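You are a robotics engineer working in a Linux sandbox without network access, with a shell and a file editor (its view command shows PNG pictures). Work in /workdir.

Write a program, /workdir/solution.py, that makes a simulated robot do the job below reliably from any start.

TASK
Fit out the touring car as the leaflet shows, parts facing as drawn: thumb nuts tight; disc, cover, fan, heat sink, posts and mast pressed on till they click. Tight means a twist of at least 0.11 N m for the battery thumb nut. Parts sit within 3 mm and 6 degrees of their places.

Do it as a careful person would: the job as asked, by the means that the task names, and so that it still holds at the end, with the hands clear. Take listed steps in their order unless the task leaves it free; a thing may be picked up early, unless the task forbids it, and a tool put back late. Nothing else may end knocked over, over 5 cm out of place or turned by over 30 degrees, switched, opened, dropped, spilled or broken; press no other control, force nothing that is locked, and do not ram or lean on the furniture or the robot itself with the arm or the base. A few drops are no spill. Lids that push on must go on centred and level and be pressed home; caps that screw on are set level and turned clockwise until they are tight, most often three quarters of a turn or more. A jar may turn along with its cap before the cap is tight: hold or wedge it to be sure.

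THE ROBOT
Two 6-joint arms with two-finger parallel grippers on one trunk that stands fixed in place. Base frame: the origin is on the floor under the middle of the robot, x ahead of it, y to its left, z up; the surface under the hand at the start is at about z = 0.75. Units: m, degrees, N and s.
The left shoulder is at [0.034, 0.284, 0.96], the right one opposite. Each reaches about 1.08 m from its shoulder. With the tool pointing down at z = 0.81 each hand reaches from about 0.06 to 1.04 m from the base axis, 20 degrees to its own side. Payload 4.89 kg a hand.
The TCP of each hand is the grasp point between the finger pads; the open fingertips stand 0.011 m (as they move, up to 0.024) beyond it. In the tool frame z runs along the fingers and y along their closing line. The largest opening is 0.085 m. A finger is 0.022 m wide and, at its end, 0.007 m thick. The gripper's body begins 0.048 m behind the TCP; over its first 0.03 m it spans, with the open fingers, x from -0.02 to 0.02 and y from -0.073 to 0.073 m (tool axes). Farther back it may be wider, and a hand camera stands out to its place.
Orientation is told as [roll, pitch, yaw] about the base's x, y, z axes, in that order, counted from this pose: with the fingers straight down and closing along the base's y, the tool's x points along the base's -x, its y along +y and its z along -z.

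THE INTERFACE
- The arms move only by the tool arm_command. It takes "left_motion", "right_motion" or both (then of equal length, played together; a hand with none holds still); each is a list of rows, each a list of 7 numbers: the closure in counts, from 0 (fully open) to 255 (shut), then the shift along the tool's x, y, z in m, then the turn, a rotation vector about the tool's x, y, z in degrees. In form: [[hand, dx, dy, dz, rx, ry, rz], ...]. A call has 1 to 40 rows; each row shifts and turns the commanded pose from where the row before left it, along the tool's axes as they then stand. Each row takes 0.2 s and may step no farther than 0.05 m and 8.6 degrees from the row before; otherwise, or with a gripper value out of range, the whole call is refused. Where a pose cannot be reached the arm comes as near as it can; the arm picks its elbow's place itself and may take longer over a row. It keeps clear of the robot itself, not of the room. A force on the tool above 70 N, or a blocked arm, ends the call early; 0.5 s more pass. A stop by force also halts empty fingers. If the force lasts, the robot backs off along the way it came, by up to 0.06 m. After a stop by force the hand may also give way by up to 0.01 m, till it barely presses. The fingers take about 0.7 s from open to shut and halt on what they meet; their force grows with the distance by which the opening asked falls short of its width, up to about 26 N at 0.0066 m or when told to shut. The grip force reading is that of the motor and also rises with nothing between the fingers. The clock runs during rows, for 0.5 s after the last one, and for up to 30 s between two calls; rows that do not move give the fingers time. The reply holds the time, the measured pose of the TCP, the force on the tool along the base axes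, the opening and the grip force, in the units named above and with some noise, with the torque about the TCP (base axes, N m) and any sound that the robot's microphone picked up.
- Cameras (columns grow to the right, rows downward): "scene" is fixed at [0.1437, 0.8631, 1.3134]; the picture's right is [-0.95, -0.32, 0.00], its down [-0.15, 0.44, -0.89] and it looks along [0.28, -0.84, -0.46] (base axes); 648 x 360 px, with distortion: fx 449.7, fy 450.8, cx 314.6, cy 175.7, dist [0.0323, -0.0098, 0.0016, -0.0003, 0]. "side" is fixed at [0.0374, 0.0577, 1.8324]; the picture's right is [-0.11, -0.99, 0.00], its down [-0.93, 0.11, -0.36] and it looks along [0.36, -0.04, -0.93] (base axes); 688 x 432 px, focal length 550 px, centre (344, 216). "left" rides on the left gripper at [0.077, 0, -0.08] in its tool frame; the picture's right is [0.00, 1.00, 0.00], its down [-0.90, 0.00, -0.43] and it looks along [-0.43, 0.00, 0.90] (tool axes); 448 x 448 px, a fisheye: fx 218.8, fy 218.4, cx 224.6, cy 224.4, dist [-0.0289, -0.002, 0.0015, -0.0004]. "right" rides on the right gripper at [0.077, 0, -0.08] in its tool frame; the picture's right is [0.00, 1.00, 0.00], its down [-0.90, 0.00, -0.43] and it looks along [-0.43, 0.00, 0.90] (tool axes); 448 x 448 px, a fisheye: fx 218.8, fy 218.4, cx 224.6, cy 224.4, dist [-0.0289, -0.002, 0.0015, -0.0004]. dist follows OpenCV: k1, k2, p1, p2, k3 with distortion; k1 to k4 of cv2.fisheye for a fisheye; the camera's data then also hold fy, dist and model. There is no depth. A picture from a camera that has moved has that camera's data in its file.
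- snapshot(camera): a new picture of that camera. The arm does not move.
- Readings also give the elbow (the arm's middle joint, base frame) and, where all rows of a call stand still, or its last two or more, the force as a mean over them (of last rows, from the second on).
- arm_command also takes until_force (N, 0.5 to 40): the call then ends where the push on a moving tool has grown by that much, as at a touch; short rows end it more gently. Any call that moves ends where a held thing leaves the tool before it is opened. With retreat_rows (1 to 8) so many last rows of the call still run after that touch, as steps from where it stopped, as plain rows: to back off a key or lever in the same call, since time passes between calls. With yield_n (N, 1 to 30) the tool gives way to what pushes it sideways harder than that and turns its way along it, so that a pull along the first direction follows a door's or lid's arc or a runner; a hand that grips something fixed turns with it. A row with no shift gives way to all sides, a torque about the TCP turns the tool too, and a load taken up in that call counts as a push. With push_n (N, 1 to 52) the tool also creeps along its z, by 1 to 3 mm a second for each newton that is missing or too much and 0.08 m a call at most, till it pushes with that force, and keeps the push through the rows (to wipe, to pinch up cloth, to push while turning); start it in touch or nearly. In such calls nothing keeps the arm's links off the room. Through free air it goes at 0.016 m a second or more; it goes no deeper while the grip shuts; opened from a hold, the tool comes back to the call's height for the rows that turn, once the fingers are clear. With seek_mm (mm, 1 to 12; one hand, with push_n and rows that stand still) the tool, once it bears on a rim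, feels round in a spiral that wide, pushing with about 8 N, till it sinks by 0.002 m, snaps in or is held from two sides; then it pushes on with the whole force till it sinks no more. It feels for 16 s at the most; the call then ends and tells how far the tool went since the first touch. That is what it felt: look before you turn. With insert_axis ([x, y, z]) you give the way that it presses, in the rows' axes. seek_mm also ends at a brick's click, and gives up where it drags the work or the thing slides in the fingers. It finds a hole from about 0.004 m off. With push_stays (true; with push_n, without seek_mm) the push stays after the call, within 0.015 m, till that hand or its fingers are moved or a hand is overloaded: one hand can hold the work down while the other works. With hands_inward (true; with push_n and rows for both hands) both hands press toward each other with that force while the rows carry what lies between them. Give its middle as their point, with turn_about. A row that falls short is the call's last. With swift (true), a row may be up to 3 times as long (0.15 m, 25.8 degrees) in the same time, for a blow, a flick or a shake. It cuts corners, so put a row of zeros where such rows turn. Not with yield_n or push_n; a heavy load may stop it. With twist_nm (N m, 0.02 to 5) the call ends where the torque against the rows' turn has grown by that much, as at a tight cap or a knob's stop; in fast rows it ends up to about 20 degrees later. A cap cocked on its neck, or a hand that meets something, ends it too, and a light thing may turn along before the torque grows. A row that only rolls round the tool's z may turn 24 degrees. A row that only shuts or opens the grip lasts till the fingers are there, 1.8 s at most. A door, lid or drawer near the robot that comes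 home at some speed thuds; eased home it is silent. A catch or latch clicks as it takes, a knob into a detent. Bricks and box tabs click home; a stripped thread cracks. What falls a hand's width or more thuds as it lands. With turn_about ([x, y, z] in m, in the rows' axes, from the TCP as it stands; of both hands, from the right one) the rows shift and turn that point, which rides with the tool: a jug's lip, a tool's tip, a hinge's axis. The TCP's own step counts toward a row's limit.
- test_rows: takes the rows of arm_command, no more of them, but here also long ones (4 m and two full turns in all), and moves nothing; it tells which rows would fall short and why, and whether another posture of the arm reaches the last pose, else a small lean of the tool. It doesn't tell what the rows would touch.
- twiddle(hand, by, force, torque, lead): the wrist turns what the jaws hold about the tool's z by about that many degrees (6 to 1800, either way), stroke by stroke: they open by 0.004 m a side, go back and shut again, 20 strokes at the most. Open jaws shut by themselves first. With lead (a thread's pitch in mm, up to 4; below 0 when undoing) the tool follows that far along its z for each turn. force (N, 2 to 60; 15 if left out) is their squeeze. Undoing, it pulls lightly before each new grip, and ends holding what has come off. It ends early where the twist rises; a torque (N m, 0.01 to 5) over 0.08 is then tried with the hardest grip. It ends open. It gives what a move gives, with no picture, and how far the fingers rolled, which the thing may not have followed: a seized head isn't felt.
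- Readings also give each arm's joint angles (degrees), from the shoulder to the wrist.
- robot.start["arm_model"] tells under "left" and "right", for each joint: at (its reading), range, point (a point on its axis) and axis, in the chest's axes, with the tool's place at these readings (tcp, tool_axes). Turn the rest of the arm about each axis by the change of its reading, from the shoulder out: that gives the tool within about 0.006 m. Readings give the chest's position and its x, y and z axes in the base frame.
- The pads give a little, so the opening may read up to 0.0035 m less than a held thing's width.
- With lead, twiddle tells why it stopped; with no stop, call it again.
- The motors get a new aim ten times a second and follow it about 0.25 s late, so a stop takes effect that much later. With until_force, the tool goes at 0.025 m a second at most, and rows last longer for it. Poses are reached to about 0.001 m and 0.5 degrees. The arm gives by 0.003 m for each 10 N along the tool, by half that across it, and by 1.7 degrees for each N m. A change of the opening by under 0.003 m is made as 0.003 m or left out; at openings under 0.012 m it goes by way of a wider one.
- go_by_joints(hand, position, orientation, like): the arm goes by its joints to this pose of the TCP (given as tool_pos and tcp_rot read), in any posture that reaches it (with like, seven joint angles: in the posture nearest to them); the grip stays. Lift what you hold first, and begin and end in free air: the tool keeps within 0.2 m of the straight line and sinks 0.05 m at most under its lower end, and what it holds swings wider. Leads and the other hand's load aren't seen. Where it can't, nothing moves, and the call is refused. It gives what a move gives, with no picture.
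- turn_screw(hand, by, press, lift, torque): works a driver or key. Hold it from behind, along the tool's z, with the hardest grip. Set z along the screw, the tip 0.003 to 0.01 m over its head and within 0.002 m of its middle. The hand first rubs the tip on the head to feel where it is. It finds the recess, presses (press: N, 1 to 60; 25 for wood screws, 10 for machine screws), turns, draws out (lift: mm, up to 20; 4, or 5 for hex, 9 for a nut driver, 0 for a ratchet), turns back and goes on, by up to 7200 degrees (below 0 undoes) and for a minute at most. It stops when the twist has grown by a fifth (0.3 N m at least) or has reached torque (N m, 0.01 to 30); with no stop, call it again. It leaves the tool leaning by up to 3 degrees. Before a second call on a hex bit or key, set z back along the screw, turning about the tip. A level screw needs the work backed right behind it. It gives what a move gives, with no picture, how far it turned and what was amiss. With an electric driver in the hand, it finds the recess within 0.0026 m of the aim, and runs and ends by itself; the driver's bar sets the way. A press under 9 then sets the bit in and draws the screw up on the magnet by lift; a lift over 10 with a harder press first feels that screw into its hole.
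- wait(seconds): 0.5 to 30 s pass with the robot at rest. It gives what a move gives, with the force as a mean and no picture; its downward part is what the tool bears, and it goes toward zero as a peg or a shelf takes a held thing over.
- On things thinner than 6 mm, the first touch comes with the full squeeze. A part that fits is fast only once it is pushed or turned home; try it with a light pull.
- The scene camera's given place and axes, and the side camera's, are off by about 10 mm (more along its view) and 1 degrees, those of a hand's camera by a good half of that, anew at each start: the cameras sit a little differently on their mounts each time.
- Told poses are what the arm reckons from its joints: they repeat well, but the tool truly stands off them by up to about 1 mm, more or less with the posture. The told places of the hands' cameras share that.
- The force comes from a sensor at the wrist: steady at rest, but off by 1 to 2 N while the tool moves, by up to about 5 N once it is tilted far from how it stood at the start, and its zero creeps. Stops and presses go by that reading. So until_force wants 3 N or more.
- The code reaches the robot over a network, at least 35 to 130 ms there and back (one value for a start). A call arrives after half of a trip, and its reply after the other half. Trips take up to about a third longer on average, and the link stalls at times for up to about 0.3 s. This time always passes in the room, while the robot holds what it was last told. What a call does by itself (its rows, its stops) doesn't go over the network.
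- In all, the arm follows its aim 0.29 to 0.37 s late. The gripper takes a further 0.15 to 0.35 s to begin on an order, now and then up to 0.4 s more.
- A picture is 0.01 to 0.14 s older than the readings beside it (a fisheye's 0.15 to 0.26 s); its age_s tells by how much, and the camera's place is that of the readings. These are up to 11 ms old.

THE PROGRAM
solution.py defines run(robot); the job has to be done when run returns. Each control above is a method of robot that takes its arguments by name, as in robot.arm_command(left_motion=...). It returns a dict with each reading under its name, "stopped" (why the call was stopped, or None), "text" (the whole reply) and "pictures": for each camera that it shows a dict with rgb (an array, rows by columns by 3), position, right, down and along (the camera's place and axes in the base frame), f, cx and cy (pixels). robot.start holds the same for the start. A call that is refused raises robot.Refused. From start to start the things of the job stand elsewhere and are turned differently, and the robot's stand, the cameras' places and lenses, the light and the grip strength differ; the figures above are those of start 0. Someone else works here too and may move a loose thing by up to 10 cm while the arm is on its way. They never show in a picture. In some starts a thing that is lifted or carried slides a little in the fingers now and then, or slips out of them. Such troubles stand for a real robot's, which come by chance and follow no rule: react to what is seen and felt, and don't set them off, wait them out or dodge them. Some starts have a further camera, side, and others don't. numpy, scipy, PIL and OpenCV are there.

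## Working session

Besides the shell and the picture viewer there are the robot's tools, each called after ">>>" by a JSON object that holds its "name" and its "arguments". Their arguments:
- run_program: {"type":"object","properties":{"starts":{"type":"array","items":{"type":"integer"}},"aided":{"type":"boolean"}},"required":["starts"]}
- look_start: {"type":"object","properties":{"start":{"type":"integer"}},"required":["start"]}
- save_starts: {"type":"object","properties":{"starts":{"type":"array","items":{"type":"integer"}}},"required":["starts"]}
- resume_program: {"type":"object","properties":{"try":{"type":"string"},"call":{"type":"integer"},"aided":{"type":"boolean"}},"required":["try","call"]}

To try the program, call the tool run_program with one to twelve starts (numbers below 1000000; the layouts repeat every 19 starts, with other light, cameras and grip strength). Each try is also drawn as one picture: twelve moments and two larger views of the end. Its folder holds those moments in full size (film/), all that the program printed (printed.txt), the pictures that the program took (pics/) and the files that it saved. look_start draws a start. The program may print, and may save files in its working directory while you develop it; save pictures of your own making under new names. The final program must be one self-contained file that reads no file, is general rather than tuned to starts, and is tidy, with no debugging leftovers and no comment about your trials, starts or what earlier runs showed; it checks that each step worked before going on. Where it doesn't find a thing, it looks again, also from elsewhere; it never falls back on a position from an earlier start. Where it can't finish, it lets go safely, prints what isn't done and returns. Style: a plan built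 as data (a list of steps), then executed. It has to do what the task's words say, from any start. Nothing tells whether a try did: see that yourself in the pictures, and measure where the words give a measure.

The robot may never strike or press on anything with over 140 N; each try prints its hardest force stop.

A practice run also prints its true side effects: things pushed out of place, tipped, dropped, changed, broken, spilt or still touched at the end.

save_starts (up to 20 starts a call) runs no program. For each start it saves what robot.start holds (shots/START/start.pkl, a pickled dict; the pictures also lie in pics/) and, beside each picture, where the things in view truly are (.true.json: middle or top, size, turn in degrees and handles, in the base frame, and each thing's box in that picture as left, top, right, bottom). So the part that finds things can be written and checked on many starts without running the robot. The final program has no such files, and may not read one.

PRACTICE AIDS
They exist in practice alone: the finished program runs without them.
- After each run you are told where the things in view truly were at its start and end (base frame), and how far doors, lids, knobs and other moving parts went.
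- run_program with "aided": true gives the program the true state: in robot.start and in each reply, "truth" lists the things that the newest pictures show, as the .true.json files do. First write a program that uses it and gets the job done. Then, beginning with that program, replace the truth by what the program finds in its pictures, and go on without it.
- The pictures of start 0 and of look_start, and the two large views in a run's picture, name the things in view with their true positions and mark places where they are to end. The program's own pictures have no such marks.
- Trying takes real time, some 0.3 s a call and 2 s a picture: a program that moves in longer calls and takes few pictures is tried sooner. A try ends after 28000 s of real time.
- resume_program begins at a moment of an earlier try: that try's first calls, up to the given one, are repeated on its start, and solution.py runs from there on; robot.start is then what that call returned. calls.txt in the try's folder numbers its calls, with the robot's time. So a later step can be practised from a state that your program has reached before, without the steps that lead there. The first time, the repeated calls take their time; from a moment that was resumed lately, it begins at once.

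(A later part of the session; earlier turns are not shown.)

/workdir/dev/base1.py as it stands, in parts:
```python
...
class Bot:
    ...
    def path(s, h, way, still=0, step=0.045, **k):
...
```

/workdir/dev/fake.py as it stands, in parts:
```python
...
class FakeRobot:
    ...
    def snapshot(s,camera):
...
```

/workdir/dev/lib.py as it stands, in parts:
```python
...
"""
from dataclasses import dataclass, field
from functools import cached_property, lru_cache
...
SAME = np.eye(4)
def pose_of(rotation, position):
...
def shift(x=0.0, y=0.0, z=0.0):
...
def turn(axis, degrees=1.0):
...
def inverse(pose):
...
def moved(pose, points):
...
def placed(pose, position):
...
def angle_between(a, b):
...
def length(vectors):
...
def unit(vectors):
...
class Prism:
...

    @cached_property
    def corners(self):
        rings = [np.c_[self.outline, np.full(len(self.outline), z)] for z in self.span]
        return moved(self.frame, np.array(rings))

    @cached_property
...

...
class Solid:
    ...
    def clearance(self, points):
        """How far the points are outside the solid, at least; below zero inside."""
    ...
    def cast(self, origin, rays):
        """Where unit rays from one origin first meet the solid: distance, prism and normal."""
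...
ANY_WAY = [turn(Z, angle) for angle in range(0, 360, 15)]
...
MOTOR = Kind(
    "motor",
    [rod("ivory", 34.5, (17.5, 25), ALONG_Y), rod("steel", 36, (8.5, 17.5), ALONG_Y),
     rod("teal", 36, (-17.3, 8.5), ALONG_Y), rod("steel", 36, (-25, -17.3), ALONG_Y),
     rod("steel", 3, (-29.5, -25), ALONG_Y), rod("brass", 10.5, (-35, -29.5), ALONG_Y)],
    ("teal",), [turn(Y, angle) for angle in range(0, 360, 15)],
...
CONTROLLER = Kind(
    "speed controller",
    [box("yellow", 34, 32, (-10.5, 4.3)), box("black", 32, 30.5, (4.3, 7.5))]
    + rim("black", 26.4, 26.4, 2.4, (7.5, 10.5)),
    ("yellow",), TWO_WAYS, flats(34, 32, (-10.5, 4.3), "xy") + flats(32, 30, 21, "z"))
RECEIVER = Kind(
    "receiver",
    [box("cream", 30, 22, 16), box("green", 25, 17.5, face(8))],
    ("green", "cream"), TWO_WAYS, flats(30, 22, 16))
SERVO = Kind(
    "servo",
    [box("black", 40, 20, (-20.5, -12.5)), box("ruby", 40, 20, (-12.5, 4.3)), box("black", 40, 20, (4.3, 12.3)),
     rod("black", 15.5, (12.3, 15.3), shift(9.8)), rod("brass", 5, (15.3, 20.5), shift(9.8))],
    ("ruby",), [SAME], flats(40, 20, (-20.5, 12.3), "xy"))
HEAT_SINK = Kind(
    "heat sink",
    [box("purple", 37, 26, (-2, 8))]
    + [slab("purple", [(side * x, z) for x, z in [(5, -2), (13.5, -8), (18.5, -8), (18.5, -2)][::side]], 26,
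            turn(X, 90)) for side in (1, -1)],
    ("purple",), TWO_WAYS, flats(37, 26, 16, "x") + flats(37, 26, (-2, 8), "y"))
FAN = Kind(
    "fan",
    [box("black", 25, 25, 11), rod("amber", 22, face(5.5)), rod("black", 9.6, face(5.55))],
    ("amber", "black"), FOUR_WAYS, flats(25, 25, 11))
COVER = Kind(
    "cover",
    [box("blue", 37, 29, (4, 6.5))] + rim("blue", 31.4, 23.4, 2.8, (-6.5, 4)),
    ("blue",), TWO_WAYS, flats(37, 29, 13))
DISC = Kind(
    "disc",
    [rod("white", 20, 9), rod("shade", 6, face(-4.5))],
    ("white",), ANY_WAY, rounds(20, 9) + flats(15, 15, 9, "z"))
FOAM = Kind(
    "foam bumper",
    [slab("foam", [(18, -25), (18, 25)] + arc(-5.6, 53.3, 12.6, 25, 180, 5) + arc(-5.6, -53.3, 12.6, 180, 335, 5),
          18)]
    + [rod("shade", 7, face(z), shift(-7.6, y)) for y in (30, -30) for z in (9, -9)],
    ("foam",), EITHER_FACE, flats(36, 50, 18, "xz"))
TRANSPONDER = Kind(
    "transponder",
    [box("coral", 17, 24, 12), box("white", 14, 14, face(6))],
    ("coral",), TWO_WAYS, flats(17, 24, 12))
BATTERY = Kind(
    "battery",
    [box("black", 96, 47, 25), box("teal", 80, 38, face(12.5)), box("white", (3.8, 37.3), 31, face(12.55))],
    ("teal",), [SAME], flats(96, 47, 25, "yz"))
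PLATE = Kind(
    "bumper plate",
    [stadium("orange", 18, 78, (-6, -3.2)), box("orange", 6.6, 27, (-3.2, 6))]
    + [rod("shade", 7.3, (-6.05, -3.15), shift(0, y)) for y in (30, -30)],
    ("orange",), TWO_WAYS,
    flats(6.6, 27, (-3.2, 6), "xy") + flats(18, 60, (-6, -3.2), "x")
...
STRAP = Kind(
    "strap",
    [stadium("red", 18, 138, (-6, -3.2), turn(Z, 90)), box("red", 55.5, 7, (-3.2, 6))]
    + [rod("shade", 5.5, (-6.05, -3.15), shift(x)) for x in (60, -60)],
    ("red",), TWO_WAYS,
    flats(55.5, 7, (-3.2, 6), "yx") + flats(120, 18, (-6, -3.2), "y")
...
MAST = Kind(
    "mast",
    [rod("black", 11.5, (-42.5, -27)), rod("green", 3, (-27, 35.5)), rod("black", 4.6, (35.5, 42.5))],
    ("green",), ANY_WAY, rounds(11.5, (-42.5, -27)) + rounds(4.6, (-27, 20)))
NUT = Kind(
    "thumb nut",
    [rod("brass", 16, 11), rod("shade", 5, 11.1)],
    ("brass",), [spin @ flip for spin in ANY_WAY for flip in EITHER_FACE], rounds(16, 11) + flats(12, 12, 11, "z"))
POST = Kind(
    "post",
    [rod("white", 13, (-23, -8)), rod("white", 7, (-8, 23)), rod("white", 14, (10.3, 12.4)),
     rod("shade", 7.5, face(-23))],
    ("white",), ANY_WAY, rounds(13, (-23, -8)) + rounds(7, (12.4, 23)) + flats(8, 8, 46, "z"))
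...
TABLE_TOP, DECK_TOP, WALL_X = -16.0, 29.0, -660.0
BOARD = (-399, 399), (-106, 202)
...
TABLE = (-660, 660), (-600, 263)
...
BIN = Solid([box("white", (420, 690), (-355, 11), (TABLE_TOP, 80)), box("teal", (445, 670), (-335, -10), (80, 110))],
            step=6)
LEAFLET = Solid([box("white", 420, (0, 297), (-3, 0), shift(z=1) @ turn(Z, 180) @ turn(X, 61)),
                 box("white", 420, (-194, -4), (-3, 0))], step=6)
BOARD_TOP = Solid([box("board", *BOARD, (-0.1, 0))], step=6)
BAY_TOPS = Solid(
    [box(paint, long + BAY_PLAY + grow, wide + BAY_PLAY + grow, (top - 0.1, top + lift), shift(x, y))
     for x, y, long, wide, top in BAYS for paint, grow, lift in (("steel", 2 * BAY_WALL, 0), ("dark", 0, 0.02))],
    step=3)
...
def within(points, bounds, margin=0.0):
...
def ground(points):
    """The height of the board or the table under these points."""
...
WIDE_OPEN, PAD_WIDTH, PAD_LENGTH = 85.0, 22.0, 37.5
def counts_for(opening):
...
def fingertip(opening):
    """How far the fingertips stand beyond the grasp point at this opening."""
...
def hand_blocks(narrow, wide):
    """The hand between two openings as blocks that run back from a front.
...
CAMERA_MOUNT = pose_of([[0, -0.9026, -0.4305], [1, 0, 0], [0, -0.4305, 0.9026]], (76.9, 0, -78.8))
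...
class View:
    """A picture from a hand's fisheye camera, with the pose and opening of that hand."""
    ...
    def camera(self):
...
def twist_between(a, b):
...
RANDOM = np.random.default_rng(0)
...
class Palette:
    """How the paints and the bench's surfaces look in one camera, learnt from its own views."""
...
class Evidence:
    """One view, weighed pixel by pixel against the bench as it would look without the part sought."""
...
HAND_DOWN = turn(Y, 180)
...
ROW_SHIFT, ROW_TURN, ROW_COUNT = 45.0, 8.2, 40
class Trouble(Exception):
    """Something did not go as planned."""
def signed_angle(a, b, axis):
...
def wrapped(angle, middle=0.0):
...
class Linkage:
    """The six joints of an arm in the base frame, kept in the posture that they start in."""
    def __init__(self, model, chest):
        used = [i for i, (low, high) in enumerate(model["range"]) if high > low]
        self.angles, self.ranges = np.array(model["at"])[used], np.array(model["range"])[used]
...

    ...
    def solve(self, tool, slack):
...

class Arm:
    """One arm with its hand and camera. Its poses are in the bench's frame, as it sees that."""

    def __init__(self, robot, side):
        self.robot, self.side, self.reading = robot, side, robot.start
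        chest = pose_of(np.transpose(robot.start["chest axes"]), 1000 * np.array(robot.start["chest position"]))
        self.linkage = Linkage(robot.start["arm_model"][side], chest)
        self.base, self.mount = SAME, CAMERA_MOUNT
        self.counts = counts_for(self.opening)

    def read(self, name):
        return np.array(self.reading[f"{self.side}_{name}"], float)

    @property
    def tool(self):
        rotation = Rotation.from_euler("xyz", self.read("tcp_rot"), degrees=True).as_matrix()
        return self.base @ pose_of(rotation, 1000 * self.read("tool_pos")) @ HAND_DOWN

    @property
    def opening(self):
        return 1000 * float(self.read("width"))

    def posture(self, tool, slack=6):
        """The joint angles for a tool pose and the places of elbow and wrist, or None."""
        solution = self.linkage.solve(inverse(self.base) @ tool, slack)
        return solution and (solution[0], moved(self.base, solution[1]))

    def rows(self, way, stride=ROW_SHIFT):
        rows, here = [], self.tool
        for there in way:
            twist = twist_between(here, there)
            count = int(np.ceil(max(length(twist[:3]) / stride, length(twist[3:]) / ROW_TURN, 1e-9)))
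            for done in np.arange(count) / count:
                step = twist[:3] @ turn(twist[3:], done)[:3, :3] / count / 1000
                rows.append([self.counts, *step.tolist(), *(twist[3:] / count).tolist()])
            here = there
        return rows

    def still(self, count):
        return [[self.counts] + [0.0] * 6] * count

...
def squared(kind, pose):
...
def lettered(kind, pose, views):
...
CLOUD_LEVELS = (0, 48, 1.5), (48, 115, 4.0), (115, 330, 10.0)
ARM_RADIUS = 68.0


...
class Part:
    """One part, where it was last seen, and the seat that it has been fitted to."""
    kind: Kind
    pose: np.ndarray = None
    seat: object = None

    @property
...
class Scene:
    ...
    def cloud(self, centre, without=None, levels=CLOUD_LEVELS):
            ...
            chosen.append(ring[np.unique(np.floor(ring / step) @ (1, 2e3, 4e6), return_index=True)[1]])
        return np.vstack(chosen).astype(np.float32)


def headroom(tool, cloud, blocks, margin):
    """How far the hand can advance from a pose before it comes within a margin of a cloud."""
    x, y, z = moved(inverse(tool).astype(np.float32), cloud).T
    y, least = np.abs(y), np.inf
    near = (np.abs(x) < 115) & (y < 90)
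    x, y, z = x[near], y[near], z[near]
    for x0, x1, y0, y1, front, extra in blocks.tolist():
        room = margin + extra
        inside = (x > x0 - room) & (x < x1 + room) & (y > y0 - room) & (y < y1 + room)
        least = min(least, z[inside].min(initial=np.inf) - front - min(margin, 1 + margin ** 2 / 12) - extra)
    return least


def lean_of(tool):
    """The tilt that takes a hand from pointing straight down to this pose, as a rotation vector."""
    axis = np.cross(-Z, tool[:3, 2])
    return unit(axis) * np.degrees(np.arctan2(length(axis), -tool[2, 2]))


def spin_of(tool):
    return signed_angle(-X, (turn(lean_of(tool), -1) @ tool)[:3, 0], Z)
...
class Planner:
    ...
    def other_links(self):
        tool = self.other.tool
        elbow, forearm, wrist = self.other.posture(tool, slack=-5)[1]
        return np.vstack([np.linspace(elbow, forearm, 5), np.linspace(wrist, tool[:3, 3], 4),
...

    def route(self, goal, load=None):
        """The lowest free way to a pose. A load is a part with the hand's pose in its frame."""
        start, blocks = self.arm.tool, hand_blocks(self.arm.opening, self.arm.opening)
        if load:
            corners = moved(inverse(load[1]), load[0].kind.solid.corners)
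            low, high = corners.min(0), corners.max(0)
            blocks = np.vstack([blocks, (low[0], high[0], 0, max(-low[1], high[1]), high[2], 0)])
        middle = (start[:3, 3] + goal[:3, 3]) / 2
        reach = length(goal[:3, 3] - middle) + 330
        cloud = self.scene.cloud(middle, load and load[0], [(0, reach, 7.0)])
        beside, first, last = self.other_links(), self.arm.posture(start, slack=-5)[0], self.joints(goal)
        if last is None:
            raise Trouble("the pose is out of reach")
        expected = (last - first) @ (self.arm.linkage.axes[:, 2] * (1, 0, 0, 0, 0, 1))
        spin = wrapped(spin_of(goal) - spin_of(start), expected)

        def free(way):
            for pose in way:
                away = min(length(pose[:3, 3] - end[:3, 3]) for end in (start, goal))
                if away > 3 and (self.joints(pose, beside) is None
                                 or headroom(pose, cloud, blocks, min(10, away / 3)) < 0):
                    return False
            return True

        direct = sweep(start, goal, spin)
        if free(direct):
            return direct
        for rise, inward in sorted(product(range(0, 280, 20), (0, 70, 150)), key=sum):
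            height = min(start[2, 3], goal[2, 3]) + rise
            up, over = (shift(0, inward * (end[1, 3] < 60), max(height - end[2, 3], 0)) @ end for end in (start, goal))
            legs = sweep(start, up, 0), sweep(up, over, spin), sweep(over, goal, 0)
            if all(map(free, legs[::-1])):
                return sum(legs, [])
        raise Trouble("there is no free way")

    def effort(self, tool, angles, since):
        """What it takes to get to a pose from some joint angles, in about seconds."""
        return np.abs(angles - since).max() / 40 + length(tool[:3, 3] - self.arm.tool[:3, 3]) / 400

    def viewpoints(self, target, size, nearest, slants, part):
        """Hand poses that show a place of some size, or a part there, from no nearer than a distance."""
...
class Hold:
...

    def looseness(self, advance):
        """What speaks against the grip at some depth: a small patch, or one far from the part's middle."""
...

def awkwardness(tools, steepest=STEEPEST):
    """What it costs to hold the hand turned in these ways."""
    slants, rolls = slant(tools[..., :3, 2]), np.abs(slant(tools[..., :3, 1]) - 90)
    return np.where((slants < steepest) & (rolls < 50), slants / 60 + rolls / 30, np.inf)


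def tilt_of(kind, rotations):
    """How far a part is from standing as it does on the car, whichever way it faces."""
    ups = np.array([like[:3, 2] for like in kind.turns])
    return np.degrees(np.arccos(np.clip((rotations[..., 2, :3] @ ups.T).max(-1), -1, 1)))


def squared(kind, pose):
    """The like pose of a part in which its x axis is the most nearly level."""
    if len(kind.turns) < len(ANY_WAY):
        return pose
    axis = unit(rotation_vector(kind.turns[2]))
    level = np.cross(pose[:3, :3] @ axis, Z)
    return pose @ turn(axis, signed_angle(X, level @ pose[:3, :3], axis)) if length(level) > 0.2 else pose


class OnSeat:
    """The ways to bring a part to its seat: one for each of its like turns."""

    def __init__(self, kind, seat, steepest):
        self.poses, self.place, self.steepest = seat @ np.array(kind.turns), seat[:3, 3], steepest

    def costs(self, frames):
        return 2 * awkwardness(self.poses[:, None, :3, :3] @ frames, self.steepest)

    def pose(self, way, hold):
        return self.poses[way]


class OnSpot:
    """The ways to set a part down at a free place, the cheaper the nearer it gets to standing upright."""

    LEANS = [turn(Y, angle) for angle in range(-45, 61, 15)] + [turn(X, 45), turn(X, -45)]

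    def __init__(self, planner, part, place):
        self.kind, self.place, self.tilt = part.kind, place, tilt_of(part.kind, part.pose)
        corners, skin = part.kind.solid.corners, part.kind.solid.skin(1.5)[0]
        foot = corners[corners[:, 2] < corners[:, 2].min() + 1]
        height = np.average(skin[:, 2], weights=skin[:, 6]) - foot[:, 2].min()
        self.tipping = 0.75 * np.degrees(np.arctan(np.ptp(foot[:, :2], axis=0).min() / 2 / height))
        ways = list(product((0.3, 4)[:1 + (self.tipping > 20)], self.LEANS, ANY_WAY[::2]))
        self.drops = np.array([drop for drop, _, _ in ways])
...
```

```bash
cd /workdir && python3 - <<'E'
def sub(f,a,b):
    s=open(f).read(); assert s.count(a)==1,(f,a,s.count(a)); open(f,'w').write(s.replace(a,b))
f='src/40_arm.py'
s=open(f).read(); i=s.index('class Arm:')
open(f,'w').write(s[:i]+'''class Arm:
    """One arm with its hand and camera. Its poses are in the bench's frame, as it sees that."""

    def __init__(self, robot, side):
        self.robot, self.side, self.reading = robot, side, robot.start
        chest = pose_of(np.transpose(robot.start["chest axes"]), 1000 * np.array(robot.start["chest position"]))
        self.linkage = Linkage(robot.start["arm_model"][side], chest)
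        self.base, self.mount, self.palette = SAME, CAMERA_MOUNT, None
        self.counts, self.snaps = counts_for(self.opening), 0

    def read(self, name):
        return np.array(self.reading[f"{self.side}_{name}"], float)

    @property
    def tool(self):
        rotation = Rotation.from_euler("xyz", self.read("tcp_rot"), degrees=True).as_matrix()
        return self.base @ pose_of(rotation, 1000 * self.read("tool_pos")) @ HAND_DOWN

    @property
    def opening(self):
        return 1000 * float(self.read("width"))

    def posture(self, tool, slack=6):
        """The joint angles for a tool pose and the places of elbow and wrist, or None."""
        solution = self.linkage.solve(inverse(self.base) @ tool, slack)
        return solution and (solution[0], moved(self.base, solution[1]))

    @property
    def angles(self):
        return self.read("joint angles")[self.linkage.used]

    def rows(self, way, stride=ROW_SHIFT):
        rows, here = [], self.tool
        for there in way:
            twist = twist_between(here, there)
            count = int(np.ceil(max(length(twist[:3]) / stride, length(twist[3:]) / ROW_TURN, 1e-9)))
            for done in np.arange(count) / count:
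                step = twist[:3] @ turn(twist[3:], done)[:3, :3] / count / 1000
                rows.append([self.counts, *step.tolist(), *(twist[3:] / count).tolist()])
            here = there
        return rows

    def still(self, count):
        return [[self.counts] + [0.0] * 6] * count

    def call(self, control, **arguments):
        """Use one of the robot's controls, and tell why it was stopped, if it was."""
        try:
            self.reading = control(**arguments)
        except self.robot.Refused as refusal:
            raise Trouble(f"the robot refused: {refusal}") from refusal
        self.snaps += "snap" in str(self.reading.get("heard"))
        DEBUG(self, arguments)
        return self.reading["stopped"]

    def send(self, rows, **options):
        for start in range(0, len(rows), ROW_COUNT):
            motion = {f"{self.side}_motion": rows[start:start + ROW_COUNT]}
            if self.call(self.robot.arm_command, **motion, **options):
                break
        return self.reading["stopped"]

    def follow(self, way, stride=ROW_SHIFT):
        """Go through free air along the poses of a way."""
        stopped = self.send(self.rows(way, stride) + self.still(1))
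        if stopped or length((self.tool - way[-1])[:3, 3]) > 6:
            raise Trouble(f"the {self.side} arm did not arrive: {stopped or 'it fell short'}")

    def feel(self, *way, force=4, stride=4):
        """Go along a way, but stop at a touch; tell how far its end is then."""
        self.send(self.rows(way, stride) + self.still(1), until_force=force)
        return length((self.tool - way[-1])[:3, 3])

    def push(self, force, way=(), **options):
        """Press straight down, on the spot or along a way."""
        rows = self.rows(way, 3) if way else self.still(6)
        self.send(rows, push_n=force, insert_axis=(-self.tool[2, :3]).tolist(), **options)

    def set_opening(self, opening):
        self.counts = counts_for(opening)
        self.send(self.still(3))

    def twiddle(self, degrees, torque, lead):
        """Screw on what is between the fingers, and tell why that ended early, if it did."""
        stopped = self.call(self.robot.twiddle, hand=self.side, by=degrees, torque=torque, lead=lead)
        self.counts = counts_for(self.opening)
        return stopped

    def picture(self):
        return View(self.robot.snapshot(camera=self.side)["pictures"][self.side], self)


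''')
sub(f,'''        used = [i for i, (low, high) in enumerate(model["range"]) if high > low]''','''        self.used = used = [i for i, (low, high) in enumerate(model["range"]) if high > low]''')

f='src/50_planning.py'
sub(f,'''    """One part, where it was last seen, and the seat that it has been fitted to."""
    kind: Kind
    pose: np.ndarray = None
    seat: object = None
''','''    """One part and where it was last seen, with the places and the grips that have come to nothing."""
    kind: Kind
    pose: np.ndarray = None
    fitted: bool = False
    mirages: list = field(default_factory=list)
    bad_grips: list = field(default_factory=list)
''')
sub(f,'''        return np.vstack(chosen).astype(np.float32)

''','''        return np.vstack(chosen).astype(np.float32)

    def tops(self, without=None):
        """A floor that has the broad tops of the things as well, for points that are not far below them."""
        heights = np.full((700, 500), TABLE_TOP, np.float32)

        def cells(points):
            return tuple(np.int32(points[..., i] / 2 + size / 2).clip(0, size - 1)
                         for i, size in enumerate(heights.shape))

        for solid, pose in self.things(without):
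            if solid not in (BIN, LEAFLET):
                points = moved(pose, solid.cloud)
                np.maximum.at(heights, cells(points), points[:, 2])
        heights = cv2.erode(cv2.dilate(heights, np.ones((2, 2))), np.ones((4, 4)))

        def floor(points):
            top = heights[cells(points)]
            return np.maximum(np.where(points[..., 2] > top - 15, top, TABLE_TOP), ground(points))

        return floor

''')
s=open(f).read(); i=s.index('    def route('); j=s.index('    def effort(')
s=s[:i]+'''    def route(self, goal, load=None):
        """The lowest free way to a pose. A load is a part with the hand's pose in its frame."""
        start, blocks = self.arm.tool, hand_blocks(self.arm.opening, self.arm.opening)
        if load:
            corners = moved(inverse(load[1]), load[0].kind.solid.corners)
            low, high = corners.min(0), corners.max(0)
            blocks = np.vstack([blocks, (low[0], high[0], 0, max(-low[1], high[1]), high[2], 0)])
        middle = (start[:3, 3] + goal[:3, 3]) / 2
        reach = length(goal[:3, 3] - middle) + 330
        cloud = self.scene.cloud(middle, load and load[0], [(0, reach, 7.0)])
        beside, last = self.other_links(), self.joints(goal)
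        if last is None:
            raise Trouble("the pose is out of reach")
        expected = (last - self.arm.angles) @ (self.arm.linkage.axes[:, 2] * (1, 0, 0, 0, 0, 1))
        spin = wrapped(spin_of(goal) - spin_of(start), expected)

        def free(way, margin):
            for pose in way:
                away = min(length(pose[:3, 3] - end[:3, 3]) for end in (start, goal))
                if away > 3 and (self.joints(pose, beside) is None
                                 or headroom(pose, cloud, blocks, min(margin, away / 3)) < 0):
                    return False
            return True

        direct = sweep(start, goal, spin)
        if free(direct, 10):
            return direct
        for margin, (rise, inward) in product((10, 1), DETOURS):
            height = min(start[2, 3], goal[2, 3]) + rise
            up, over = (shift(0, inward * (end[1, 3] < 60), max(height - end[2, 3], 0)) @ end for end in (start, goal))
            legs = sweep(start, up, 0), sweep(up, over, spin), sweep(over, goal, 0)
            if free(legs[2], margin) and free(legs[0], margin) and free(legs[1], 10):
                return sum(legs if margin > 1 else [leg + leg[-1:] * 2 for leg in legs], [])
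        raise Trouble("there is no free way")

    def approach(self, goal, standoff):
        """A free way to a pose from which the hand can advance straight to a goal."""
        for more in (0, 30, 70, 120):
            with suppress(Trouble):
                return self.route(goal @ shift(z=-standoff - more))
        raise Trouble("there is no free way")

    def rub(self, part, tool, opening):
        """A measure of how far a part and the hand on it would reach into their surroundings after some shifts."""
        cloud, blocks = self.scene.cloud(part.place, part), hand_blocks(opening, opening)
        near = cloud[length(cloud - part.place) < part.kind.solid.radius + 70]

        def depth(offset):
            points = moved(inverse(part.pose), near - offset)
            points = points[length(points) < part.kind.solid.radius + 2]
            return max(-part.kind.solid.clearance(points).min(initial=0),
                       min(-headroom(shift(*offset) @ tool, cloud, blocks, 0.3), 5))

        start = depth(0 * Z)
        return lambda offsets: max(map(depth, offsets)) - start

    def way_out(self, part):
        """The way to lift a part that has just been gripped: straight up, unless something stands over it."""
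        tool = self.arm.tool
        rub = self.rub(part, tool, self.arm.opening)
        slopes = [unit(spin[:3, 0] + rise * Z) for rise, spin in product((1.5, 0.5, 0.08), ANY_WAY[::2])]
        for offset in [20 * Z, -30 * tool[:3, 2]] + [reach * slope for reach in (20, 45) for slope in slopes]:
            if rub(np.vstack([np.linspace(offset / 8, offset, 8), offset + np.outer(range(6, 70, 6), Z)])) < 0.8:
                return shift(*offset) @ tool
        return raised(tool, 20)

'''+s[j:]
s=s.replace('''ARM_RADIUS = 68.0
''','''DETOURS = sorted(product(range(0, 280, 20), (0, 70, 150)), key=sum)
ARM_RADIUS = 68.0
''')
s=s.replace('''    def effort(self, tool, angles, since):
        """What it takes to get to a pose from some joint angles, in about seconds."""
        return np.abs(angles - since).max() / 40''','''    def effort(self, tool, angles):
        """What it takes to get to a pose with these joint angles, in about seconds."""
        return np.abs(angles - self.arm.angles).max() / 40''')
s=s.replace('''        elbow, forearm, wrist = self.other.posture(tool, slack=-5)[1]''','''        elbow, forearm, wrist = self.other.posture(tool, slack=-4)[1]''')
open(f,'w').write(s)
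sub('src/10_geometry.py','from dataclasses import','from contextlib import suppress\nfrom dataclasses import')

f='src/52_grips.py'
s=open(f).read(); i=s.index('def tilt_of(')
s=s[:i]+'''def tilt_of(kind, rotations):
    """How far a part is from standing as it does on the car, whichever way it faces."""
    ups = np.array([like[:3, 2] for like in kind.fits])
    return np.degrees(np.arccos(np.clip((rotations[..., 2, :3] @ ups.T).max(-1), -1, 1)))


def askew(kind, rotations):
    """How far a part is from lying flat on one of its sides."""
    ups = rotations[..., 2, :3]
    if kind.axis is None:
        return np.degrees(np.arccos(np.abs(ups).max(-1).clip(0, 1)))
    slope = np.degrees(np.arcsin(np.abs(ups @ kind.axis).clip(0, 1)))
    return slope if kind.lettering else np.minimum(slope, 90 - slope)


class OnSeat:
    """The ways to bring a part to its seat: in each of its like turns, and let go at each of some heights."""

    def __init__(self, kind, seat, heights):
        self.poses = np.array([raised(seat @ like, height) for height in heights for like in kind.fits])
        self.place = seat[:3, 3]

    def costs(self, frames):
        early = self.poses[:, 2, 3] - self.poses[0, 2, 3]
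        return 2 * awkwardness(self.poses[:, None, :3, :3] @ frames) + early[:, None] / 5

    def pose(self, way, hold):
        return self.poses[way]


class OnSpot:
    """The ways to set a part down at a free place, the cheaper the nearer it gets to standing upright."""

    LEANS = [turn(Y, angle) for angle in range(-45, 61, 15)] + [turn(X, 45), turn(X, -45)]
    DETOUR = 14

    def __init__(self, planner, part, pose, place):
        self.kind, self.place, self.tilt = part.kind, place, tilt_of(part.kind, pose)
        corners, skin = part.kind.solid.corners, part.kind.solid.skin(1.5)[0]
        foot = corners[corners[:, 2] < corners[:, 2].min() + 1]
        height = np.average(skin[:, 2], weights=skin[:, 6]) - foot[:, 2].min()
        tipping = np.degrees(np.arctan(np.ptp(foot[:, :2], axis=0).min() / 2 / height))
        self.tipping = 5 if part.kind.lettering else 0.7 * tipping
        ways = list(product((0.3, 2.5, 5)[:2 + (self.tipping > 20)], self.LEANS, ANY_WAY[::2]))
        self.drops = np.array([drop for drop, _, _ in ways])
        self.tools = np.array([spin @ HAND_DOWN @ lean for _, lean, spin in ways])

        cloud, blocks = planner.scene.cloud(place, part), hand_blocks(10, 45)
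        leaning = [placed(spin @ turn(Y, 60) @ HAND_DOWN @ turn(Z, 180), place + 8 * Z) @ shift(z=-35)
                   for spin in ANY_WAY]
        shut = np.array([headroom(tool, cloud, blocks, 3) < 0 or planner.joints(tool) is None for tool in leaning])
        self.cramped = 2.0 * shut + 1.0 * np.roll(shut, 1) + 1.0 * np.roll(shut, -1)

    @staticmethod
    def heading(rotations):
        return np.round(np.degrees(np.arctan2(rotations[..., 1, 2], rotations[..., 0, 2])) / 15).astype(int)

    def rule_out(self, pose):
        self.cramped[(self.heading(pose) + np.arange(-1, 2)) % len(ANY_WAY)] += 10

    def costs(self, frames):
        """A part that is left on its side should point to where the hand can lean for the next grip."""
        rotations = self.tools[:, None, :3, :3].astype(np.float32) @ np.float32(frames).transpose(0, 2, 1)
        tilts, skews = tilt_of(self.kind, rotations), askew(self.kind, rotations)
        ahead = (3 + tilts / 12 + self.DETOUR * (tilts > self.tilt - 25)
                 + (tilts > 50) * self.cramped[self.heading(rotations) % len(ANY_WAY)])
        costs = np.select([tilts < self.tipping, (skews < 12) | (np.abs(tilts - self.tilt) < 10)], [0, ahead], np.inf)
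        return costs + skews / 12 + (awkwardness(self.tools) + self.drops / 4)[:, None]

    def pose(self, way, hold):
        pose = placed(self.tools[way] @ inverse(hold.frame), self.place)
        return raised(pose, self.drops[way] + self.place[2] - moved(pose, self.kind.solid.corners)[:, 2].min())


@dataclass
class Grip:
    """How a part is taken and where it is put: the tool's pose in the part's frame, and the openings."""
    hold: np.ndarray
    width: float
    opening: float
    release: float
    goal: np.ndarray
    seats: bool
    cost: float


def choose_grip(planner, part, pose, target, budget=3000):
    """The best grip by which an arm can take a part from a pose and bring it to a target, or None."""
    clouds = [planner.scene.cloud(place, part) for place in (pose[:3, 3], target.place)]
    since, known, best = planner.arm.angles, {}, None

    def headrooms(end, tool, width):
        """How far the hand can advance from a pose in each stance, and its joint angles there."""
        key = end, width, *tool.round(1).ravel().tolist()
        if key not in known:
            rooms = [headroom(tool, clouds[end], hand_blocks(width, width + 2 * room), margin)
                     for room, margin, _ in STANCES]
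            known[key] = rooms, planner.joints(tool) if rooms[-1] > -8 else None
        return known[key]

    holds, frames = holds_of(part.kind)
    costs = awkwardness(pose[:3, :3] @ frames)
    for tool in part.bad_grips:
        costs = costs + 3 * (((pose[:3, :3] @ frames) * tool[:3, :3]).sum((1, 2)) > 2.85)
    holds, frames, costs = (values[np.isfinite(costs)] for values in (holds, frames, costs))
    costs = costs + target.costs(frames)
    for index in np.flatnonzero(np.isfinite(costs).any(0)):
        costs[:, index] += holds[index].least_looseness
    blocked, hopeful = set(), np.flatnonzero(np.isfinite(costs))
    for way, index in zip(*np.unravel_index(hopeful[np.argsort(costs.flat[hopeful], kind="stable")], costs.shape)):
        hold, cost = holds[index], costs[way, index]
        if cost >= (best.cost if best else np.inf) or len(known) > budget:
            break
        if index in blocked:
            continue
        takes, first = headrooms(0, pose @ hold.frame, hold.width)
        if first is None or hold.looseness(min(hold.deepest, takes[-1])) == np.inf:
            blocked.add(index)
            continue
        goal = target.pose(way, hold)
        puts, last = headrooms(1, goal @ hold.frame, hold.width)
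        if last is None:
            continue
        cost += (np.abs(first - since).max() + np.abs(last - first).max()) / 1500 - hold.least_looseness
        for (take, (opening, _, cramp)), (put, (release, _, pinch)) in product(zip(takes, STANCES), zip(puts, STANCES)):
            advance = min(hold.deepest, take, put)
            total = cost + cramp + pinch + hold.looseness(advance)
            if total < (best.cost if best else np.inf):
                best = Grip(hold.frame @ shift(z=advance), hold.width, hold.width + 2 * opening,
                            hold.width + 2 * release, goal, isinstance(target, OnSeat), total)
    return best


def free_spots(planner, part):
    """Places on an arm's side of the board that have much room round them and are near a part, the best first."""
    columns = (-100, 380) if planner.arm.side == "left" else (-380, 100)
    spots = plan_grid(np.arange(*columns, 10), np.arange(*BOARD[1], 10), 0).reshape(-1, 3)
    spots = spots[within(spots, BOARD, part.kind.solid.radius + 12)]
    points = np.vstack([moved(pose, solid.cloud[::6]) for solid, pose in planner.scene.things(part)])
    rooms = np.array([(length(points[:, :2] - spot[:2]) - 0.3 * points[:, 2]).min() for spot in spots])
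    merits, chosen = np.minimum(rooms, part.kind.solid.radius + 60) - length(spots - part.place) / 25, []
    for index in np.argsort(-merits):
        if not chosen or rooms[index] > part.kind.solid.radius + 8 and min(length(spots[index] - chosen)) > 70:
            chosen.append(spots[index])
    return chosen[:3]


def plan_move(planner, part, seat, moves):
    """The grip that brings a part to its seat or, where that is awkward, to a place that it can go on from."""
    direct = choose_grip(planner, part, part.pose, seat)
    if direct and direct.cost < 6 + 3 * moves:
        return direct

    def leads_on(pose, place):
        if tilt_of(part.kind, pose) < 50:
            return True
        onward = (choose_grip(planner, part, pose, seat)
                  or choose_grip(planner, part, pose, OnSpot(planner, part, pose, place)))
        return onward and onward.cost < 22

    fallback = None
    for place in free_spots(planner, part):
        spot = OnSpot(planner, part, part.pose, place)
        for _ in range(3):
            grip = choose_grip(planner, part, part.pose, spot)
            if grip is None:
                break
            if direct and direct.cost < grip.cost + 2:
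                return direct
            if leads_on(grip.goal, place):
                return grip
            fallback = fallback or grip
            spot.rule_out(grip.goal)
    return direct or fallback


def presses(planner, part, depth):
    """Poses in which the shut fingertips touch the middle of a part's top and can go on down, the best first."""
    above = part.place + 100 * Z
    top = above - Z * part.kind.solid.cast(moved(inverse(part.pose), above), -part.pose[2:3, :3])[0][0]
    cloud, blocks, found = planner.scene.cloud(top, part), hand_blocks(0, 0), []
    leans = [0 * X] + [angle * spin[:3, 0] for angle in (12, 25) for spin in ANY_WAY[::3]]
    for lean, spin in product(leans, range(0, 360, 30)):
        tool = hand_pose(top, spin, lean) @ shift(z=-fingertip(0))
        angles = planner.joints(tool)
        if angles is not None and headroom(raised(tool, -depth), cloud, blocks, 2) > 0:
            found.append((length(lean) / 3 + planner.effort(tool, angles), tool))
    return [tool for _, tool in sorted(found, key=lambda entry: entry[0])]


def plan_drag(planner, part):
    """Where to press on a part that cannot be gripped, and the shift that gives it the most room."""
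    solid, cloud = part.kind.solid, planner.scene.cloud(part.place, part, [(0, 170, 4.0)])
    level = moved(part.pose, solid.corners)[:, 2].min()
    cloud = cloud[cloud[:, 2] > level + 4]

    def merit(offset):
        room = solid.clearance(moved(inverse(part.pose), cloud - offset)) - 0.2 * (cloud[:, 2] - level)
        return min(room.min(initial=25), 25) - length(offset) / 8

    offsets = [reach * spin[:3, 0] for reach in (10, 20, 35, 55) for spin in ANY_WAY[::2]]
    offsets = [offset for offset in offsets if within(part.place + offset, TABLE, 14) and all(
        ground(part.place + offset + 10 * side) == ground(part.place) for side in (X, -X, Y, -Y))]
    offsets.sort(key=merit, reverse=True)
    for tool in presses(planner, part, 0)[:8]:
        rub = planner.rub(part, tool, 0)
        for offset in offsets[:12]:
            if rub(np.linspace(offset / 10, offset, 10)) < 0.8 and planner.joints(shift(*offset) @ tool) is not None:
                return tool, offset
    raise Trouble("no grip clears its surroundings")


'''
s=s.replace('''    def looseness(self, advance):''','''    @cached_property
    def least_looseness(self):
        return self.looseness(self.deepest)

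    def looseness(self, advance):''')
s=s.replace('''def awkwardness(tools, steepest=STEEPEST):''','def awkwardness(tools):').replace('(slants < steepest)','(slants < STEEPEST)')
open(f,'w').write(s)
E
cat > src/60_cell.py <<'E'
# ---------------------------------------------------------------------------------------------
# The work cell: getting about and looking
# ---------------------------------------------------------------------------------------------

PARKS = {"left": hand_pose((380, 500, 1150), 0), "right": hand_pose((330, -350, 1170), 0)}
SURVEY_COLUMNS = {"left": (0, 140, 270, 380), "right": (-140, -280, -420)}
SURVEY_ROWS = (200, 40, -150)
SEEN_WELL, SEEN = 0.42, 0.34


class Cell:
    """Both arms and what they know of the bench. One arm works while the other is parked."""

    def __init__(self, robot, scene):
        self.robot, self.scene = robot, scene
        self.arms = [Arm(robot, side) for side in ("left", "right")]
        self.planners = {arm: Planner(scene, arm, other) for arm, other in (self.arms, self.arms[::-1])}
        self.parked, self.sighted = set(), list(self.arms)

    def park(self, arm):
        if arm not in self.parked:
            arm.follow(self.planners[arm].route(arm.base @ PARKS[arm.side]))
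            self.parked.add(arm)

    def call_up(self, arm):
        """Give an arm the bench to itself."""
        self.park(self.planners[arm].other)
        self.parked.discard(arm)
        return self.planners[arm]

    def nearest_arm(self, place):
        return self.sighted[-1 if place[0] < -100 else 0]

    def set_opening(self, arm, opening):
        """Open or shut the empty hand, higher up if there is no room for that where it is."""
        if abs(arm.opening - opening) > 1:
            tool, blocks = arm.tool, hand_blocks(*sorted((max(arm.opening, 0), opening)))
            cloud = self.scene.cloud(tool[:3, 3])
            rise = next((rise for rise in range(0, 120, 15) if headroom(raised(tool, rise), cloud, blocks, 4) > 0), 0)
            if rise:
                arm.follow([raised(tool, rise)], 15)
            arm.set_opening(opening)

    def look(self, arm, target, size, nearest, count, slants, part=None):
        """Pictures of a place from directions that differ, are open and are easy to get to."""
        planner, views = self.call_up(arm), []
        self.set_opening(arm, WIDE_OPEN)
        choices = planner.viewpoints(np.asarray(target, float), size, nearest, slants, part)

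        def merit(choice):
            sight = unit(choice.eye - target)
            apart = min([length(sight - unit(view.eye - target)) for view in views], default=0)
            return (4 * choice.in_sight + 3 * min(apart, 0.9) - length(choice.eye - target) / 60
                    - 0.25 * planner.effort(choice.tool, choice.angles))

        while choices and len(views) < count:
            choice = max(choices, key=merit)
            choices.remove(choice)
            try:
                way = planner.route(choice.tool)
            except Trouble:
                continue
            arm.follow(way)
            views.append(arm.picture())
        return views

    def overlook(self, arm, offset=0):
        """Pictures of an arm's share of the table."""
        columns = SURVEY_COLUMNS[arm.side]
        if len(self.sighted) == 1:
            columns = sorted(sum(SURVEY_COLUMNS.values(), ()))
        return [view for index, x in enumerate(columns) for y in SURVEY_ROWS[::(-1) ** index]
                for view in self.look(arm, (x + offset, y - offset / 2, 0), 30, 215, 1, (18,))]

    def get_bearings(self):
        """Find the bench and the leaflet, calibrate the cameras and look for all the parts."""
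        first = [View(self.robot.start["pictures"][arm.side], arm) for arm in self.arms]
        glares = [(view.rgb.min(2) > 250).mean() for view in first]
        first = [view for view, glare in zip(first, glares) if glare < 0.15 or glare == min(glares)]
        self.sighted, base = [view.arm for view in first], inverse(rough_bench(first))
        for arm in self.arms:
            arm.base = base
        self.scene.leaflet, survey = find_leaflet(first), []
        for arm in self.sighted:
            views = self.look(arm, (0, 20, 42), 60, 200, 6, (8, 30))
            calibrate(arm, views, [BOARD_TOP], (9, 6, 3))
            calibrate(arm, views, [BOARD_TOP, BAY_TOPS], (1.5, 1.0))
            self.scene.leaflet = find_leaflet(first + views)
            views += self.overlook(arm)
            agreement = calibrate(arm, views, [BOARD_TOP, BAY_TOPS], (1.0, 0.8))
            note(f"{arm.side} agreement {agreement:.2f} glare {glares}")
            if agreement > 0.45:
                arm.palette = Palette(views, self.scene.things())
                survey += views
        self.sighted = [arm for arm in self.sighted if arm.palette]
        if not self.sighted:
            raise Trouble("the cameras do not show the car")
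        find_parts(self.scene, survey)

    def close_up(self, arm, part):
        """A finder with pictures of the place where a part is thought to be."""
        radius, things = part.kind.solid.radius, self.scene.things(part)
        views = self.look(arm, part.place, radius, 95 + 0.6 * radius, 3, (15, 45), part)
        KEEP("close", part, views)
        if len(views) < 2:
            raise Trouble(f"the {arm.side} camera cannot get a view of it")
        floor = ground if part.place[2] < DECK_TOP else self.scene.tops(part)
        return Finder(part.kind, [Evidence(view, things) for view in views], things, floor)

    def inspect(self, arm, part, trusted):
        """Measure a part's pose from close by, and tell whether it is there. A trusted pose is tried first."""
        finder = self.close_up(arm, part)
        fit = finder.polish(part.pose) if trusted else None
        if not fit or fit.support < SEEN_WELL:
            fit = finder.locate(part.pose)
        note(f"  seen {fit.support:.2f} odds {fit.odds / (fit.pixels + 1):.1f} {show_pose(fit.pose)}")
        if fit.support < SEEN:
            return False
        part.pose = squared(part.kind, fit.pose)
        if part.kind.lettering:
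            part.pose = lettered(part.kind, part.pose, [witness.view for witness in finder.evidence])
        return True

    def search(self, part):
        """Look for a part round the place where it was, and then all over the table."""
        place, part.pose, tops = None if part.pose is None else part.place, None, self.scene.tops(part)

        def sweeps():
            if place is not None:
                arm, middle = self.nearest_arm(place), place * (1, 1, 0)
                yield [view for side in (X + Y, Y - X, -X - Y, X - Y)
                       for view in self.look(arm, middle + 45 * side, 30, 200, 1, (18,))], SEARCH_ROUNDS[:4]
            offset = RANDOM.uniform(-50, 50)
            yield [view for arm in self.sighted for view in self.overlook(arm, offset)], SEARCH_ROUNDS

        for views, rounds in sweeps():
            KEEP("search", part, views)
            for floor in (tops, ground):
                find_parts(self.scene, views, floor, rounds)
                if part.pose is not None:
                    return
        part.mirages.clear()
        raise Trouble("it is nowhere to be seen")


E
cat > src/70_skills.py <<'E'
# ---------------------------------------------------------------------------------------------
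# The plan
# ---------------------------------------------------------------------------------------------

@dataclass
class Joint:
    """How a part is fastened: how far above its seat it may stop before that, and the force that seeks it."""
    resting: float
    highest: float
    force: float


LAID, CLICKED, SCREWED = Joint(0, 2.3, 10), Joint(0, 2.4, 25), Joint(5.3, 6.8, 8)
CLICK_FORCE, NUT_TORQUE, NUT_PITCH = 34, 0.16, 0.8


@dataclass(eq=False)
class Step:
    """A part's seat, how far above that it meets the car and may be let go, and the kinds that lie under it."""
    kind: Kind
    place: tuple
    joint: Joint
    entry: float
    early: float = 0
    after: tuple = ()

    @property
    def seat(self):
        return shift(*self.place)

    def misfit(self, pose):
        """How far a pose is beside the seat, above it and turned from it."""
        offset, axis = pose[:3, 3] - self.place, self.kind.axis
        if axis is None or self.kind.lettering:
            angle = min(angle_between(pose @ like, SAME) for like in self.kind.fits)
        else:
            angle = tilt_of(self.kind, pose)
        return length(offset[:2]), offset[2], angle

    def is_home(self, pose):
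        beside, above, angle = self.misfit(pose)
        return beside < 2.3 and abs(above) < 2 and angle < (4 if self.kind.lettering else 5)

    def is_engaged(self, pose):
        beside, above, angle = self.misfit(pose)
        return beside < 4 and -3 < above < self.joint.highest + self.early + 1 and angle < 12


PLAN = [
    Step(MOTOR, (-73, 32, 47), LAID, entry=11),
    Step(CONTROLLER, (-25, 36, 39.5), LAID, entry=6),
    Step(RECEIVER, (21, 36, 37), LAID, entry=7),
    Step(SERVO, (72, 36, 49.5), LAID, entry=12),
    Step(HEAT_SINK, (-73, 32, 64.3), CLICKED, entry=8, after=(MOTOR,)),
    Step(FAN, (-25, 36, 52.8), CLICKED, entry=4, after=(CONTROLLER,)),
    Step(COVER, (21, 36, 42.7), CLICKED, entry=9, after=(RECEIVER,)),
    Step(DISC, (81.8, 36, 69.7), CLICKED, entry=6, after=(SERVO,)),
    Step(FOAM, (191.6, 0, 38), LAID, entry=31, early=10),
    Step(TRANSPONDER, (85, -36, 35), LAID, entry=4),
    Step(BATTERY, (0, -33, 41.5), LAID, entry=7),
    Step(PLATE, (184, 0, 53.3), LAID, entry=13, early=4, after=(FOAM,)),
    Step(STRAP, (0, -33, 60.3), LAID, entry=14, early=4, after=(BATTERY,)),
    Step(NUT, (60, -33, 62.7), SCREWED, entry=11, after=(STRAP,)),
    Step(NUT, (-60, -33, 62.7), SCREWED, entry=11, after=(STRAP,)),
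    Step(MAST, (-87, -49, 71.8), CLICKED, entry=10),
    Step(POST, (184, 30, 73), CLICKED, entry=10, early=4, after=(PLATE,)),
    Step(POST, (184, -30, 73), CLICKED, entry=10, early=4, after=(PLATE,)),
    Step(POST, (-150, 28, 98.7), CLICKED, entry=10, early=4),
    Step(POST, (-150, -28, 98.7), CLICKED, entry=10, early=4),
]


# ---------------------------------------------------------------------------------------------
# Fitting one part
# ---------------------------------------------------------------------------------------------

MOST_ROUNDS, MOST_TROUBLES = 18, 8


class Fitter:
    """Takes one part to its seat: looks at it, does what its pose calls for, and looks again."""

    def __init__(self, cell, step, part):
        self.cell, self.step, self.part = cell, step, part
        self.arm = self.planner = self.other_arm = None
        self.fast = self.just_seated = self.on_car = False
        self.moves = 0

    def fit(self):
        troubles = 0
        for _ in range(MOST_ROUNDS):
            try:
                if self.advance():
                    return
            except Trouble as trouble:
                print(f"{self.part.kind.name}: {trouble}")
                note("  TROUBLE", trouble)
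                self.get_clear()
                troubles += 1
                if troubles == MOST_TROUBLES:
                    break
        raise Trouble("it did not get home")

    def advance(self):
        """Look at the part and do the next thing for it; tell whether it is fitted."""
        step, part = self.step, self.part
        self.find()
        note("  misfit %.1f %.1f %.1f" % step.misfit(part.pose), "fast" * self.fast)
        if step.is_home(part.pose) and (self.fast or step.joint is LAID):
            return True
        fresh, self.just_seated = self.just_seated, False
        if step.is_engaged(part.pose) and step.joint is SCREWED:
            self.screw()
        elif step.is_engaged(part.pose) and fresh and (step.joint is CLICKED or step.early):
            self.press()
        else:
            self.move()
        return False

    def find(self):
        """Measure the part's pose, after a search if it is not where it was."""
        part = self.part
        for _ in range(3):
            if part.pose is not None:
                if not self.on_car:
                    self.arm = self.other_arm or self.cell.nearest_arm(part.place)
                self.planner = self.cell.planners[self.arm]
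                if self.cell.inspect(self.arm, part, self.on_car):
                    part.mirages.clear()
                    return
                part.mirages.append(part.place)
            self.on_car, self.other_arm = False, None
            self.cell.search(part)
        raise Trouble("it cannot be made out")

    def move(self):
        """Carry the part to its seat or to a place that is better to take it from; failing that, drag it."""
        step, part = self.step, self.part
        heights = step.joint.resting + np.linspace(0, step.early, 3 if step.early else 1)
        grip = plan_move(self.planner, part, OnSeat(part.kind, step.seat, heights), self.moves)
        self.on_car, self.other_arm = False, None
        if grip is None:
            return self.drag()
        note(f"  grip {self.arm.side} seats={grip.seats} c{grip.cost:.1f} {slant((part.pose @ grip.hold)[:3, 2]):.0f}/"
             f"{slant((grip.goal @ grip.hold)[:3, 2]):.0f} w{grip.width:.0f}+{grip.opening - grip.width:.0f}/{grip.release - grip.width:.0f} to {show_pose(grip.goal)}")
        origin = part.pose
        part.bad_grips.append(origin @ grip.hold)
        if not self.take(grip):
            return
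        try:
            self.insert(grip) if grip.seats else self.set_down(grip, grip.goal, grip.release)
        except Trouble:
            if self.holds(grip):
                self.set_down(grip, origin, grip.opening)
            else:
                part.pose = self.arm.tool @ inverse(grip.hold)
                part.pose[2, 3] = self.cell.scene.tops(part)(part.place) + 8
            raise
        part.bad_grips.pop()
        self.moves += 1

    def holds(self, grip):
        squash = 15 if self.part.kind is FOAM else 3.6
        return -squash < self.arm.opening - grip.width < 3 and self.arm.opening > 1

    def reach(self, tool, opening, standoff):
        """Bring the empty hand to where it can advance straight to a pose."""
        self.cell.set_opening(self.arm, opening)
        way = self.planner.approach(tool, standoff)
        self.arm.follow(way + [way[-1], tool @ shift(z=-standoff)])

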